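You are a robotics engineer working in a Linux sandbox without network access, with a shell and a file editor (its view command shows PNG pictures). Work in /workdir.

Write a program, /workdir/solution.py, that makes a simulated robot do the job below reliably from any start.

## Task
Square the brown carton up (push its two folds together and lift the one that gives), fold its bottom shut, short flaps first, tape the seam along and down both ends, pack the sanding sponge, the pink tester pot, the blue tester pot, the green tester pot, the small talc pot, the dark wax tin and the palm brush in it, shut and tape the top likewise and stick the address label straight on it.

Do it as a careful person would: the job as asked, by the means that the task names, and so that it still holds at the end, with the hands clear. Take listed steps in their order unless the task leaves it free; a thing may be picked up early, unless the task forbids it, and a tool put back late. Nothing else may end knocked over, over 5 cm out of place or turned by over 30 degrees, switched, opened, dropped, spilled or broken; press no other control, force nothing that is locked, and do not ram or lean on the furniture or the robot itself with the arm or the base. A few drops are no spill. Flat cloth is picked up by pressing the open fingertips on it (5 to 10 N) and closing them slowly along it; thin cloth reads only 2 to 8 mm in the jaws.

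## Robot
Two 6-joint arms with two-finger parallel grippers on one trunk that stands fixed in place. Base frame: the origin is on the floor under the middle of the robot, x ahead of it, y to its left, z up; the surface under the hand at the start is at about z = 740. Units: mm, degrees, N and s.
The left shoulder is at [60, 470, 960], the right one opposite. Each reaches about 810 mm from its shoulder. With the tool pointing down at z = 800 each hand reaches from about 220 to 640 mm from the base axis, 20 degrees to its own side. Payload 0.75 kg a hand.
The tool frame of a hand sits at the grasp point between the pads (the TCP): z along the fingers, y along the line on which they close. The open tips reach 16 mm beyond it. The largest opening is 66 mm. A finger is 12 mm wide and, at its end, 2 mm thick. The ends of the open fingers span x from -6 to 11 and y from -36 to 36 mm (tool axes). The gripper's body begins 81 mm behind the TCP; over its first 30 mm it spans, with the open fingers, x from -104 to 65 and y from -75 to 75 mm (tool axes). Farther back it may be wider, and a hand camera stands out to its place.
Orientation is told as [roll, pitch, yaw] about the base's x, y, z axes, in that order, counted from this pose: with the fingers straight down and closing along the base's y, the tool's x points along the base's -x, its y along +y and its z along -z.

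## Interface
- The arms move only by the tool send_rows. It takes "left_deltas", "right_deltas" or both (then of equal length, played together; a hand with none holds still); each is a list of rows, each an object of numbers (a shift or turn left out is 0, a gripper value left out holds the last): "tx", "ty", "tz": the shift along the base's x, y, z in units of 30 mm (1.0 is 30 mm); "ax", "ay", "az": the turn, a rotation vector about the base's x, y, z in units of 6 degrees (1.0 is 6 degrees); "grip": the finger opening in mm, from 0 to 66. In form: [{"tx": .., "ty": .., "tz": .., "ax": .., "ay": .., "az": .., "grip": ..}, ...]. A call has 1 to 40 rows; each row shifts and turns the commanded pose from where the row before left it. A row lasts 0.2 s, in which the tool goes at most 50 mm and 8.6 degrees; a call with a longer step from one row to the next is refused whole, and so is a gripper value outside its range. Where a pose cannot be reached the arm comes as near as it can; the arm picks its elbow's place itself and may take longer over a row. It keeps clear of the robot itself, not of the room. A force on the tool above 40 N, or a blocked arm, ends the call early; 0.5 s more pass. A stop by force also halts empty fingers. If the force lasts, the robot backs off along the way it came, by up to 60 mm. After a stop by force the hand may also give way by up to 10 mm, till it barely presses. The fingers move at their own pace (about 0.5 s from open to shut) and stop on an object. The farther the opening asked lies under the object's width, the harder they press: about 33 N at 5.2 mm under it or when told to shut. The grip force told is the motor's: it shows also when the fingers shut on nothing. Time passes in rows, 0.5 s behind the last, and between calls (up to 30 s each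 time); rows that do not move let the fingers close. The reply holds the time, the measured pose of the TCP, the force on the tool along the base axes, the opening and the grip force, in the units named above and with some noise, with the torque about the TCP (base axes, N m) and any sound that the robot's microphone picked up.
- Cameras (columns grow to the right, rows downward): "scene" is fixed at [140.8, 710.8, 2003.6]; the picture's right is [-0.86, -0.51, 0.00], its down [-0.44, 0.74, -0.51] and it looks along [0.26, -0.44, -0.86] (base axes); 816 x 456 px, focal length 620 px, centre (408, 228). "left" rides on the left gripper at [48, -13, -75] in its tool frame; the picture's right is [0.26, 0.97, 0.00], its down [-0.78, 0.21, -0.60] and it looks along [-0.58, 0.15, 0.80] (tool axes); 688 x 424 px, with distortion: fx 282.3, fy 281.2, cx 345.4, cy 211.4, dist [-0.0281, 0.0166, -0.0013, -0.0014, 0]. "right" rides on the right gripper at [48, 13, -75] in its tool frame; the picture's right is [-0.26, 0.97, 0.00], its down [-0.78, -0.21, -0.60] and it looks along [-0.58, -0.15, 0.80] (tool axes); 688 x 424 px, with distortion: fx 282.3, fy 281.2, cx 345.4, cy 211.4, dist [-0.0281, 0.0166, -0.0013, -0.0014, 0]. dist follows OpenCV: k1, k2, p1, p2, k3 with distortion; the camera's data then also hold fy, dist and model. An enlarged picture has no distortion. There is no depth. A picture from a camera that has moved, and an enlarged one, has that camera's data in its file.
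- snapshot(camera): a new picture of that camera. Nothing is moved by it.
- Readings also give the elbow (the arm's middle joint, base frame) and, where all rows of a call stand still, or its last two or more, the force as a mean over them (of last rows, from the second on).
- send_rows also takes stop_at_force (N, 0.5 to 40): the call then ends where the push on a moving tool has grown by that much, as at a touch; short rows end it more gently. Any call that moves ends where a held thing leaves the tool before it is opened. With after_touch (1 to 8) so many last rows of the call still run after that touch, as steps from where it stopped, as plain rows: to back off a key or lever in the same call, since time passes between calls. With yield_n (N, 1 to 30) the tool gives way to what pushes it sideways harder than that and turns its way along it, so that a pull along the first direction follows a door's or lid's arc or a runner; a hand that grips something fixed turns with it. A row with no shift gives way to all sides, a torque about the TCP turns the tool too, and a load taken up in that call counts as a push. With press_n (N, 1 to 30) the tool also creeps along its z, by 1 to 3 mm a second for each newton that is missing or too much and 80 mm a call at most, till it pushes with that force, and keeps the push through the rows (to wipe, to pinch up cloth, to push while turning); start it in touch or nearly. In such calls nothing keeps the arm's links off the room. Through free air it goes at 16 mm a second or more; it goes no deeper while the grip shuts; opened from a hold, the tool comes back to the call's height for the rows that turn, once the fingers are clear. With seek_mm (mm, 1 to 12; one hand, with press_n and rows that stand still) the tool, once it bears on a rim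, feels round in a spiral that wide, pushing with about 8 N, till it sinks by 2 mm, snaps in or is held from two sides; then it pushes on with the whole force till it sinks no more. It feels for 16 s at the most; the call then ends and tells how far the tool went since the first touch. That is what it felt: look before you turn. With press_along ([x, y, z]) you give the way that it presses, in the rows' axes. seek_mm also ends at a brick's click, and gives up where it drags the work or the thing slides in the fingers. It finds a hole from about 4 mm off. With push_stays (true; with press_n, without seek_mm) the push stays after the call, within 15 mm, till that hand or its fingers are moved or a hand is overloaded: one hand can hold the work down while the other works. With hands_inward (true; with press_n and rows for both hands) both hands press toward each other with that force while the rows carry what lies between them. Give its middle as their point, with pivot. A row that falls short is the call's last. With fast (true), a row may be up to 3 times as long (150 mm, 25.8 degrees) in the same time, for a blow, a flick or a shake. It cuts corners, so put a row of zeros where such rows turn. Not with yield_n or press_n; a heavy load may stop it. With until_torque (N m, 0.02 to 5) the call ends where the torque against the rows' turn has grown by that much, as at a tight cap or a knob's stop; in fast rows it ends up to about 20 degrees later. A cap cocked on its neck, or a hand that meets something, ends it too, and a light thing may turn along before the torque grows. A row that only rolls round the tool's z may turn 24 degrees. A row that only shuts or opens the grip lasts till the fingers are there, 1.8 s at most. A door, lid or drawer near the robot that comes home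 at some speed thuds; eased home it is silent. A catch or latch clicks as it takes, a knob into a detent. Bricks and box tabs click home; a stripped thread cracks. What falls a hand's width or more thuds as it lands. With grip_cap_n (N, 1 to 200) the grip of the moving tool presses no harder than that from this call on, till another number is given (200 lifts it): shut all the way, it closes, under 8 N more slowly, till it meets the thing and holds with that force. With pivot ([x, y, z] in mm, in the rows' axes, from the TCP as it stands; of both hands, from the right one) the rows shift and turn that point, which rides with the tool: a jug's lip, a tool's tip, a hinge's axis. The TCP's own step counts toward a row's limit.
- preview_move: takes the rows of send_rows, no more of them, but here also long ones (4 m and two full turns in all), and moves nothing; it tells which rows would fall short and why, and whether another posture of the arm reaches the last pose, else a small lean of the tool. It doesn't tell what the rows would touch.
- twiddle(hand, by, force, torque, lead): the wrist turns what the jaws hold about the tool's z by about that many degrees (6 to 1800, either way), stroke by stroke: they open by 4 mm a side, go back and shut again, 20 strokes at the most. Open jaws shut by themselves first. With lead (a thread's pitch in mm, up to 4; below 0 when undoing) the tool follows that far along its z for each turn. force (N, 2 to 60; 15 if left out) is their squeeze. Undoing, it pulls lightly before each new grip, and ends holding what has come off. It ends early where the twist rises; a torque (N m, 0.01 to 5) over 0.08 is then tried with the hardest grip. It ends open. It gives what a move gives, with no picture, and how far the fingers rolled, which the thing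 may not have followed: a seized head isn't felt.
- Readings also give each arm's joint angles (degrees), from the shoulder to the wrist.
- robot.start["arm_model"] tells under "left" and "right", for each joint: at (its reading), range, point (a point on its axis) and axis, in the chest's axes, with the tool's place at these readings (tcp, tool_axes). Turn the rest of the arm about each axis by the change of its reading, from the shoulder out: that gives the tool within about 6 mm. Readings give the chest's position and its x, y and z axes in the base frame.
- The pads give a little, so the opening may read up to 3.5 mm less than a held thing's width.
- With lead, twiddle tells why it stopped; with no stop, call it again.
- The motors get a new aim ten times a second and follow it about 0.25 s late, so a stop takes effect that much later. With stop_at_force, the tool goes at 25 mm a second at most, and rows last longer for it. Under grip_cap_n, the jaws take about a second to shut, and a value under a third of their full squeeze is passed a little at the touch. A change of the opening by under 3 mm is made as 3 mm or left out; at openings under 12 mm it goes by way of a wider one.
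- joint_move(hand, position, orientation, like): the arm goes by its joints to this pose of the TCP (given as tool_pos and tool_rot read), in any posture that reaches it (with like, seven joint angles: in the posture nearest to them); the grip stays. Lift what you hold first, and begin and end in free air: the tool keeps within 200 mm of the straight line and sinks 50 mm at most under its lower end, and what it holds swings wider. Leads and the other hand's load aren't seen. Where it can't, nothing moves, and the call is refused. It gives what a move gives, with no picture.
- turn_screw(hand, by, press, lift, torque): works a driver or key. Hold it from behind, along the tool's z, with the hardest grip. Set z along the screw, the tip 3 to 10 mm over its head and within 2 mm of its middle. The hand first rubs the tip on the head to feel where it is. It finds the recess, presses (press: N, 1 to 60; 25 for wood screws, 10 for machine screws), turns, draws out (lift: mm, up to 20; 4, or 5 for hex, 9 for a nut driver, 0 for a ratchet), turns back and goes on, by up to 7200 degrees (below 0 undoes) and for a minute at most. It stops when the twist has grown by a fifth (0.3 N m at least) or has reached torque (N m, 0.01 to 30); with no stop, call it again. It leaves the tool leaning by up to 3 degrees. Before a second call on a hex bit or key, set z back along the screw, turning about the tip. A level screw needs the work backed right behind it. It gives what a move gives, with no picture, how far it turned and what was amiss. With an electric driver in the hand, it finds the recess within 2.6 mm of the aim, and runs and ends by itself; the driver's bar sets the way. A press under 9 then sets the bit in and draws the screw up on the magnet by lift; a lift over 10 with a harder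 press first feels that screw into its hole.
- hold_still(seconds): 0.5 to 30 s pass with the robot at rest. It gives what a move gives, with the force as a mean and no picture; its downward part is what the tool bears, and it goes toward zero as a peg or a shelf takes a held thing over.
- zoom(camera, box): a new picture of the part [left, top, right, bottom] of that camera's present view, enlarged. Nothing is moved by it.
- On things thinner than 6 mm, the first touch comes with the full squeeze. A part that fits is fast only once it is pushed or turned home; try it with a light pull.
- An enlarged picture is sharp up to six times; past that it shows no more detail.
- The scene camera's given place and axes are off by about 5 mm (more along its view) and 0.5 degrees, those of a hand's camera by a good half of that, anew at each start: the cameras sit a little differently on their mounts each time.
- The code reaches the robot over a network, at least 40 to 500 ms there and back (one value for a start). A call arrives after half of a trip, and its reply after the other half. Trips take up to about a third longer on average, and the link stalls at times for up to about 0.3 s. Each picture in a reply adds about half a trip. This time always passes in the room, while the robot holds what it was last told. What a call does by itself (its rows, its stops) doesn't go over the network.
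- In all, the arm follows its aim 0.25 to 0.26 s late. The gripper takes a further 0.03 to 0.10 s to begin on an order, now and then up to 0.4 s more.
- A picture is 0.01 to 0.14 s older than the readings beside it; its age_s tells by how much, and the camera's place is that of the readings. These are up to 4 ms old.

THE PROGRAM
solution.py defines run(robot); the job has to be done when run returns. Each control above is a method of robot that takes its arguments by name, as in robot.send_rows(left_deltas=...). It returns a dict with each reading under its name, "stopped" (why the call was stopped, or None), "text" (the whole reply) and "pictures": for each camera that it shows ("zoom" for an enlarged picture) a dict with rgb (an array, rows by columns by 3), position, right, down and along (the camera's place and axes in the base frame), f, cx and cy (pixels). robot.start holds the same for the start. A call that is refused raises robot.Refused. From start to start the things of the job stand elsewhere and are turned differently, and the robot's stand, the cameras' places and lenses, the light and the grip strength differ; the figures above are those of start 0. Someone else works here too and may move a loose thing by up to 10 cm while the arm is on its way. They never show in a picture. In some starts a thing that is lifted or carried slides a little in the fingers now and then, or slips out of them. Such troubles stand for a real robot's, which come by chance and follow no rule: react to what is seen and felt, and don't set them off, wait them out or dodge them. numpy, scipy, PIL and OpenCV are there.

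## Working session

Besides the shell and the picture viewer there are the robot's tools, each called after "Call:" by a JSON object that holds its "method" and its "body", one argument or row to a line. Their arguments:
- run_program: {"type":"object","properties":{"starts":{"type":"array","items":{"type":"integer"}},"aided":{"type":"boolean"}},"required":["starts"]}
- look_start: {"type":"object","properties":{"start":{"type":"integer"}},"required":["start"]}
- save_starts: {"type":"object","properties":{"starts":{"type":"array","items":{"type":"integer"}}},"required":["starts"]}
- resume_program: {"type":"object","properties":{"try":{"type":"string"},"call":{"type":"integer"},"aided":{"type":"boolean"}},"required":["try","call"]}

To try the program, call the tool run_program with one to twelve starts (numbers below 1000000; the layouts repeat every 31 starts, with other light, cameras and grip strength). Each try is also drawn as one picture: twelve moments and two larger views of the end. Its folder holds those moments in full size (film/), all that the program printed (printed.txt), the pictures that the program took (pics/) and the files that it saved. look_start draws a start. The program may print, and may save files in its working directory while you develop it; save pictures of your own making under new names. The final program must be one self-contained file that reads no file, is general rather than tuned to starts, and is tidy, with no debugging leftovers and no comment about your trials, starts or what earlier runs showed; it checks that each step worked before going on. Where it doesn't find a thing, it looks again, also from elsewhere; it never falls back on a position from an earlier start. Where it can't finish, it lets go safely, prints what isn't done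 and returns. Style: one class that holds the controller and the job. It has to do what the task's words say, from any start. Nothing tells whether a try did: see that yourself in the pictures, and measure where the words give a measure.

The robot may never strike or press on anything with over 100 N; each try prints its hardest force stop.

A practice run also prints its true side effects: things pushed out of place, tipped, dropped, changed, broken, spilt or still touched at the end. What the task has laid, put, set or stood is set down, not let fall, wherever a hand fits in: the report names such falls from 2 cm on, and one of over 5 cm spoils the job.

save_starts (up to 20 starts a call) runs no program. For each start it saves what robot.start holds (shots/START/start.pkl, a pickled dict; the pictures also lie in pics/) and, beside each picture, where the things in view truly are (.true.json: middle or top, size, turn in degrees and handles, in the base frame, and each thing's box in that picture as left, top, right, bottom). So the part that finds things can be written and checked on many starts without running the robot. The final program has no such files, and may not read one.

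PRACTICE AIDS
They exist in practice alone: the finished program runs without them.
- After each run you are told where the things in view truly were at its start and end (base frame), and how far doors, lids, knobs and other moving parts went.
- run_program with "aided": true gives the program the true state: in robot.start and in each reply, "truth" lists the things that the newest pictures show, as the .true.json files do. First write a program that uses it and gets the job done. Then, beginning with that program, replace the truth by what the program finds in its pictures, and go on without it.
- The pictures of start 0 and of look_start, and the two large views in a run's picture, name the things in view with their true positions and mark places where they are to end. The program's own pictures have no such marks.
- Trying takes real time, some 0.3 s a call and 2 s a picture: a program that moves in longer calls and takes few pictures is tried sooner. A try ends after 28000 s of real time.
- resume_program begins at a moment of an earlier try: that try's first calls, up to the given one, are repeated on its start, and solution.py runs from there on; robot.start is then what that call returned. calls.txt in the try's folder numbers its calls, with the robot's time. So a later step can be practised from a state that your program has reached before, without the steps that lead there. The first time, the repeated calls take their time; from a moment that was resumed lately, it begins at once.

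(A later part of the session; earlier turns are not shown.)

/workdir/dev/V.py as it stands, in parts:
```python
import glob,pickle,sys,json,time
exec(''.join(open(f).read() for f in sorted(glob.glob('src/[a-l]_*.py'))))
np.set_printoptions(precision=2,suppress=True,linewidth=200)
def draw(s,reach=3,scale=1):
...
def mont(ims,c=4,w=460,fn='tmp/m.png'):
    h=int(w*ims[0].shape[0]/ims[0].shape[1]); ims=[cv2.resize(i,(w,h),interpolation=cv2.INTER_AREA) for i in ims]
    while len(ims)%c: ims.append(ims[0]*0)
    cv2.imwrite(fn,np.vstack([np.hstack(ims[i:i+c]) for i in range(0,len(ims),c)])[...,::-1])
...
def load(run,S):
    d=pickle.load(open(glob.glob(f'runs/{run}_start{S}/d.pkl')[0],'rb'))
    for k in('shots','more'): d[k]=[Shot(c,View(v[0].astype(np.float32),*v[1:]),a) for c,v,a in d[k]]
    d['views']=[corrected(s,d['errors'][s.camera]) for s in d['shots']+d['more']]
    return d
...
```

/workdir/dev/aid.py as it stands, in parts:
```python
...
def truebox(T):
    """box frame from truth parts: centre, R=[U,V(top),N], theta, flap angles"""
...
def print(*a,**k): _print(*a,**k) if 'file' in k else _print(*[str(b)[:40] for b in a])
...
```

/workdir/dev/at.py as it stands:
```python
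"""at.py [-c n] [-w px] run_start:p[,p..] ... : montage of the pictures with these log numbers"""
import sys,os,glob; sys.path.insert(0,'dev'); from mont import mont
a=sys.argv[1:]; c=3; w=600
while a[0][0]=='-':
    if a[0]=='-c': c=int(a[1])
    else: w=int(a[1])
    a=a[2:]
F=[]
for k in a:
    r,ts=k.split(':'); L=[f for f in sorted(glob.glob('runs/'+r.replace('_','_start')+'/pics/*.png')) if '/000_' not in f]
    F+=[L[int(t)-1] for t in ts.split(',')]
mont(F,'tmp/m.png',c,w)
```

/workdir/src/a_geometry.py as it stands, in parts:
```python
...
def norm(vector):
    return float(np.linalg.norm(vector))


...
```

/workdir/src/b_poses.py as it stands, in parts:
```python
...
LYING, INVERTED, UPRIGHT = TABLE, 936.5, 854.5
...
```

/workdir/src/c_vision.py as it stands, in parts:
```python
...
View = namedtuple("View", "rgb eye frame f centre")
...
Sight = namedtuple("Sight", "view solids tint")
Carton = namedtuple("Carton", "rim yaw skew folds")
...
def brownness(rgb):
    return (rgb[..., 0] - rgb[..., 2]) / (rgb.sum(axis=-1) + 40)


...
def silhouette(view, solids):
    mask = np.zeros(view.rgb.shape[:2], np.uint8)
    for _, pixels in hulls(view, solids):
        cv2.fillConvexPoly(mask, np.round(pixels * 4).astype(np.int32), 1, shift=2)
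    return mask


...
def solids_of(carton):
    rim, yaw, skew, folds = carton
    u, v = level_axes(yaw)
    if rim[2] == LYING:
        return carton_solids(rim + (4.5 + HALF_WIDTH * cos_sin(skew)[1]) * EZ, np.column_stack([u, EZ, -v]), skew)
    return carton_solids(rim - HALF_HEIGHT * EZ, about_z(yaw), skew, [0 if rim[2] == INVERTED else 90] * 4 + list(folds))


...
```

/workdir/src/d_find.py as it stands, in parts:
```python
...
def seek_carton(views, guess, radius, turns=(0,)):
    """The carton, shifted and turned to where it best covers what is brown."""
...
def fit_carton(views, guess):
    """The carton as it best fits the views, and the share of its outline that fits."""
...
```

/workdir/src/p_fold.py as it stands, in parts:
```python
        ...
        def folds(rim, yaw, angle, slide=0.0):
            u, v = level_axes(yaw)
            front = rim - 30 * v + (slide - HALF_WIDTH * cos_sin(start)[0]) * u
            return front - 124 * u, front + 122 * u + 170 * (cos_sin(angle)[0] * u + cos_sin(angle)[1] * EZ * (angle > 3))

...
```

View /workdir/tmp/m.png

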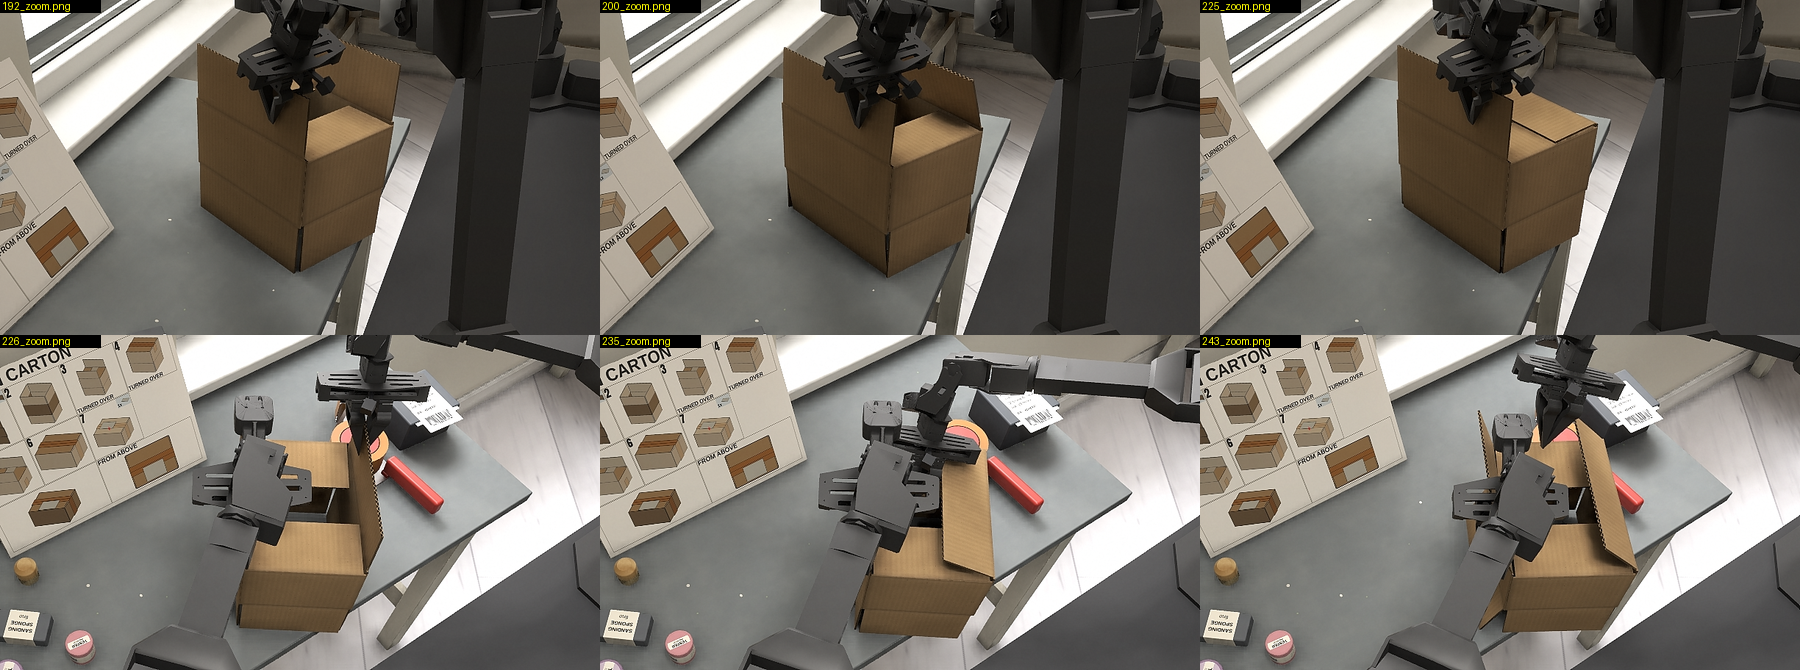

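```bash
cd /workdir; cat >> dev/V.py <<'E'
exec(open('dev/aid.py').read().split('import base64')[0].split('np.set_print')[0]+'cs=cos_sin\n'+'def truebox'+open('dev/aid.py').read().split('def truebox')[1].split('import base64')[0])
def loadv(f):
    d=pickle.load(open(f,'rb')); d['views']=[View(cv2.imdecode(np.frombuffer(v[0],np.uint8),1)[...,::-1].astype(np.float32),*v[1:]) for v in d['views']]
    if 'got' in d: d['got']=Carton(*d['got']); d['guesses']=[Carton(*g) for g in d['guesses']]
    return d
E
grep approach runs/079_start13/log.txt | cut -c1-120 | sed -n 4,7p; grep -h approach runs/079_start*/log.txt | awk '{for(i=1;i<=NF;i++) if($i=="sh") printf "%s ",$(i+1)}'
cat > tmp/t1.py <<'E'
exec(open('dev/V.py').read())
ims=[]
for f in ('runs/079_start13/v007_approach.pkl',):
    d=loadv(f)
    for c in (d['guesses'][0],d['got']):
        print(c,fit_carton(d['views'],c))
        ims+=[draw(Sight(v,solids_of(c),brownness)) for v in d['views']]
for f in ('runs/079_start13/v019_find.pkl','runs/079_start9/v014_find.pkl'):
    d=loadv(f); ims+=[draw(Sight(v,solids_of(d['got']),brownness)) for v in d['views']]
    for g in d['guesses']: c,s=fit_carton(d['views'],seek_carton(d['views'],g,120,(-12,0,12))); print(c.folds,s)
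mont(ims,3,560)
E
python3 tmp/t1.py
```

```text
 227  approach v7 [457.  47.] -88 sk 87  sh 0.29 | [441.  48. 829.] yaw -88 N+ tilt 0 th 87 
 240  approach v9 [457.  47.] -88 sk 87  sh 0.33 | [441.  48. 829.] yaw -88 N+ tilt 0 th 87 
 252  approach v11 [457.  47.] -88 sk 87  sh 0.31 | [441.  48. 829.] yaw -88 N+ tilt 0 th 87 
 258 !! LET GO <run_path>.Mishap: the carton does not stay in its place ['stand', 'approach']
0.25 0.24 0.33 0.29 0.27 0.42 0.26 0.38 0.30 0.38 0.38 0.34 0.27 0.31 0.37 0.40 0.32 0.25 0.40 0.27 0.33 0.29 0.33 0.31 0.32 0.28 0.37 0.32 0.26 0.18 0.16 0.34 0.19 0.24 0.18 0.10 0.27 0.20 0.22 0.20 0.26 0.27 0.28 0.34 0.36 0.18 0.27 0.36 0.32 0.37 0.35 0.22 0.44 0.38 0.31 0.38 Carton(rim=array([441.85,  49.05, 740.  ]), yaw=np.float64(-88.52581236020592), skew=np.float64(87.51700155357615), folds=array([0., 0., 0., 0.])) (Carton(rim=array([457.76,  47.21, 740.  ]), yaw=np.float64(-88.45163417215929), skew=np.float64(86.34049652397317), folds=array([0., 0., 0., 0.])), 0.15932684509326844)
Carton(rim=array([457.34,  47.39, 740.  ]), yaw=np.float64(-88.27288922713217), skew=np.float64(86.54583303374494), folds=array([0., 0., 0., 0.])) (Carton(rim=array([458.54,  47.1 , 740.  ]), yaw=np.float64(-88.4612435978499), skew=np.float64(86.2824299255358), folds=array([0., 0., 0., 0.])), 0.1870704467353952)
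[90.81 91.   -1.24  0.95] 0.28178768745067084
[21.81 89.91 -0.4   0.58] 0.3071091445427729
[90.19 30.92 -0.8   0.6 ] 0.2958478513356562
[85.41 88.54 91.64 90.63] 0.302764347277696
[90.   88.75 45.74 90.32] 0.28841223413859096
```

View /workdir/tmp/m.png

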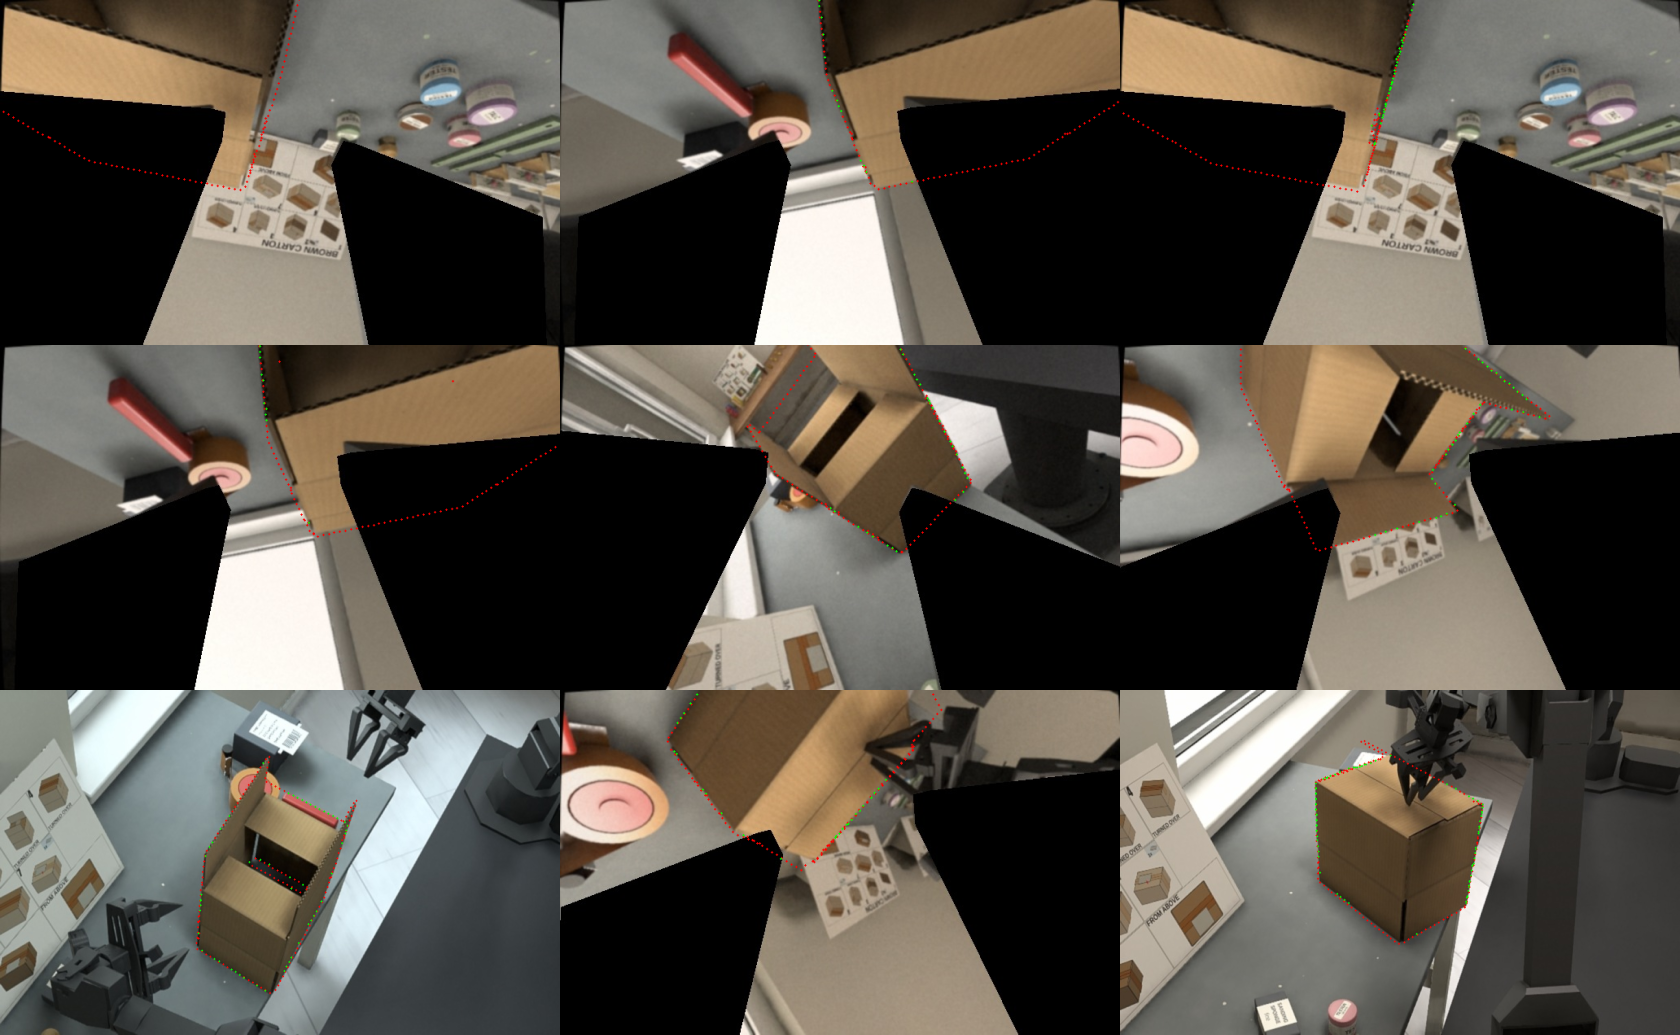

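```bash
cd /workdir; cat >> src/d_find.py <<'E'


def likeliest(views, cartons):
    """The number of the carton that covers most brown and least else in the views; the first has the benefit of a doubt."""
    scores = -600.0 * np.sign(np.arange(len(cartons)))
    for view in views:
        light = view.rgb.sum(axis=-1)
        evidence = np.where(brownness(view.rgb) > 0.11, 1.0, -3.0 * (light > 0.7 * np.median(light[light > 30])))
        scale = view.f / norm(cartons[0].rim - view.eye)
        scores += [evidence[silhouette(view, solids_of(carton)) > 0].sum() / scale**2 for carton in cartons]
    return int(np.argmax(scores))
E
cat > tmp/t2.py <<'E'
exec(open('dev/V.py').read().replace("'src/[a-l]_*.py'","'src/[a-l]_*.py'"))
src=open('src/d_find.py').read().split('def likeliest')[1].replace('return int(np.argmax(scores))','return scores-scores[0]'); exec('def likeliest'+src)
k=int(sys.argv[1])
for f in sorted(glob.glob('runs/079_start*/v*_find.pkl'))[k::2]:
    d=loadv(f); b=truebox(d['truth']); G=d['guesses']; g=G[0]
    tag=''
    if len(G)==1:
        if g.rim[2]==INVERTED and g.folds[0]==10: G=[g._replace(folds=np.array(x,float)) for x in ([90,90,0,0],[30,90,0,0],[90,30,0,0],[30,30,0,0])]; tag='SYN up'
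        elif g.rim[2]==UPRIGHT and g.folds[0]==-20: G=[g._replace(folds=np.array(x,float)) for x in ([90,90,-20,-20],[30,90,-20,-20],[90,30,-20,-20],[30,30,-20,-20])]; tag='SYN up'
        else: continue
    elif g.rim[2]==LYING and int(f.split('start')[1].split('/')[0]) not in (0,4): continue
    if g.rim[2]==INVERTED and g.folds[0]==-8 and 'start0' not in f: continue
    C=[fit_carton(d['views'],seek_carton(d['views'],g,120,(-12,0,12)))[0] for g in G]
    print(f[9:-9],tag,likeliest(d['views'],C).round(-1),[c.folds.round().astype(int).tolist() if c.rim[2]>741 else int(c.skew) for c in C],'true',b and (round(b[2]),{k:round(v) for k,v in b[3].items() if abs(v)>5}))
E
python3 tmp/t2.py 0 > tmp/o1.txt & python3 tmp/t2.py 1 > tmp/o2.txt; wait; cat tmp/o1.txt tmp/o2.txt | sort | cut -c1-250
```

```text
start0/v004  [   0. -600.] [2, 2] true (2, {})
start0/v006  [      0.    -250.  -47760. -119440.] [73, 73, 59, 1] true (74, {})
start0/v008  [      0. -166770.] [[-9, -7, 2, 1], 89] true (87, {'lb': -7})
start0/v010 SYN up [    0.  5470. 14250. 20580.] [[112, 90, 0, -1], [9, 90, 0, -1], [111, 16, 0, -1], [9, 16, 0, -1]] true (86, {'lb': 12, 'rb': 12})
start0/v012  [     0.  -2050. -18250.] [[89, 91, -1, -1], [33, 89, -1, -1], [88, 30, -1, -1]] true (88, {'lb': 90, 'rb': 92})
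start0/v014  [    0. -8860.] [[90, 89, 88, 93], [90, 89, 46, 93]] true (88, {'fb': 90, 'bb': 90, 'lb': 92, 'rb': 92})
start0/v016  [     0. -22050.  -3670. -18340.] [[84, 89, 83, 93], [87, 89, 62, 50], [86, 89, 62, 92], [84, 88, 83, 51]] true (88, {'fb': 90, 'bb': 90, 'lb': 90, 'rb': 92})
start0/v018  [     0. -95710.] [[1, 3, 0, 1], [90, 90, 90, 90]] true (88, {})
start0/v020 SYN up [    0.  2570.  7680. 10580.] [[90, 90, -17, -20], [31, 90, -17, -20], [90, 30, -17, -20], [31, 29, -17, -20]] true (88, {'ft': -20, 'bt': -17, 'lt': -23, 'rt': -23})
start0/v031  [     0. -10210. -15780.] [[90, 90, -17, -20], [30, 90, -17, -20], [90, 30, -17, -20]] true (88, {'ft': -20, 'bt': -17, 'lt': 90, 'rt': 92})
start0/v032  [     0. -36390.] [[88, 30, -17, -20], [0, 1, -17, -20]] true (88, {'ft': -20, 'bt': -17, 'lt': 90, 'rt': 92})
start0/v034  [     0. -10710. -16220.] [[90, 90, -17, -20], [30, 90, -17, -20], [90, 30, -17, -20]] true (88, {'ft': -20, 'bt': -17, 'lt': 90, 'rt': 92})
start11/v010 SYN up [    0. 11240. 13580. 25780.] [[90, 90, 1, 0], [11, 90, 1, 0], [90, 13, 1, 0], [12, 13, 1, 0]] true (86, {'lb': 13, 'rb': 12})
start11/v012  [     0.  -2100. -21880.] [[91, 90, -2, -1], [39, 90, -2, -1], [90, 30, -2, -1]] true (88, {'lb': 90, 'rb': 94})
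start11/v013  [     0. -32300.] [[92, 30, -2, -1], [1, 3, -1, -1]] true (88, {'lb': 90, 'rb': 94})
start11/v015  [     0.  -2020. -20960.] [[93, 90, -2, -1], [39, 88, -2, -1], [93, 30, -2, -1]] true (88, {'lb': 92, 'rb': 94})
start11/v017  [    0. -2490.] [[90, 90, 90, 86], [89, 90, 43, 90]] true (88, {'fb': 43, 'bb': -19, 'lb': 90, 'rb': 94})
start11/v018  [   0. 2500.] [[90, 90, 66, 90], [91, 90, 47, 90]] true (88, {'fb': 43, 'bb': -19, 'lb': 90, 'rb': 94})
start11/v019  [    0. -1250.] [[89, 90, 55, 85], [90, 90, 55, 89]] true (88, {'fb': 43, 'bb': -20, 'lb': 90, 'rb': 94})
start13/v017 SYN up [    0.  4920. 15280. 21260.] [[104, 90, 0, 1], [10, 90, 0, 1], [105, 15, 0, 1], [10, 15, 0, 1]] true (86, {'lb': 12, 'rb': 12})
start13/v019  [     0.  -4890. -14850.] [[91, 91, -1, 1], [22, 90, 0, 1], [90, 31, -1, 1]] true (88, {'lb': 91, 'rb': 91})
start3/v008 SYN up [    0. 11760.  7740. 20240.] [[90, 90, 2, 0], [13, 90, 2, 0], [90, 13, 0, 0], [13, 12, -1, 0]] true (86, {'lb': 12, 'rb': 12})
start3/v010  [     0. -15280. -11190.] [[91, 90, -3, -1], [36, 91, -2, -1], [91, 30, -3, -1]] true (88, {'lb': 90, 'rb': 92})
start3/v012  [    0. -2630.] [[90, 89, 90, 92], [90, 89, 45, 93]] true (88, {'fb': 90, 'bb': 90, 'lb': 93, 'rb': 92})
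start3/v013  [     0. -97660.] [[90, 86, 54, 88], [0, 12, 1, 0]] true (88, {'fb': 54, 'bb': 53, 'lb': 91, 'rb': 92})
start4/v006  [     0. 211110. 370430. 370650.] [72, 30, 1, 1] true (2, {})
start4/v007  [   0. -600.] [2, 2] true (2, {})
start4/v011  [     0. 162460. 303600. 304700.] [74, 30, 2, 1] true (2, {})
start4/v012  [   0. -600.] [2, 2] true (2, {})
start4/v016  [     0. 162300. 301370. 303050.] [70, 29, 2, 2] true (2, {})
start6/v013 SYN up [    0. 13480. 16900. 22910.] [[90, 90, 1, 1], [14, 90, 1, 1], [90, 16, 1, 1], [14, 17, 1, 1]] true (85, {'lb': 13, 'rb': 12})
start6/v015  [     0. -33980. -35150.] [[90, 90, -1, 0], [30, 90, -1, 1], [91, 30, -1, 0]] true (88, {'lb': 89, 'rb': 89})
start6/v016  [     0. -29930.  -6920.] [[88, 89, -1, 1], [39, 89, 0, 1], [88, 66, -1, 1]] true (88, {'lb': 89, 'rb': 89})
start9/v008 SYN up [   0. 3890. 2860. 9690.] [[90, 90, -1, 1], [30, 90, -1, 0], [90, 12, -1, 1], [15, 12, -1, 1]] true (87, {'lb': 12, 'rb': 12})
start9/v010  [     0.  -5920. -12260.] [[90, 90, -2, 0], [24, 89, -2, 0], [91, 30, -2, 1]] true (89, {'lb': 92, 'rb': 91})
start9/v012  [     0. -31830.] [[91, 86, 11, 1], [10, -1, 11, -1]] true (88, {'fb': 10, 'lb': 91, 'rb': 91})
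start9/v014  [     0. -13760.] [[85, 89, 92, 91], [90, 89, 46, 90]] true (88, {'fb': 90, 'bb': 90, 'lb': 92, 'rb': 91})
```

```bash
cd /workdir; grep -n -B1 -A1 'heard' runs/079_start0/log.txt | grep -E 'heard|roller' | cut -c1-70 | tr '\n' ';'; python3 dev/at.py 079_0:72,74,75,76,77,78
```

```text
68- 410  gauged roller [166.  11. -45.] err [-1.  0.  1.] F [ -8. -13.;69: 413   ~ heard: rip;70- 416  press roller [135.   3. -51.] err [-1.  3.  1.] F [13. 14.  0;71: 416   ~ heard: rip, rip;72- 422  above roller [117.  -0.  28.] err [ 1. -0.  1.] F [10. 19.  5;73- 423  landed roller [112.  -3.   9.] err [-3. -3. -4.] F [ 2.  4. -;74: 423   ~ heard: rip, rip;75- 427  50 roller [53. -5.  9.] err [ 3. -5. -4.] F [ 4.  9. 11.] p72;76: 437   ~ heard: rip, rip, rip, rip, rip;77- 445  -95 roller [-98.  -6.   7.] err [-3. -6. -6.] F [  8. -11.  -;78: 445   ~ heard: rip;79- 450  past roller [-138.    2.   14.] err [2. 2. 1.] F [-1.  2.  0.;82- 468  off roller [-167.   -2.   40.] err [ 4. -2. -5.] F [ 0.  0. -;83: 475   ~ heard: snap;
```

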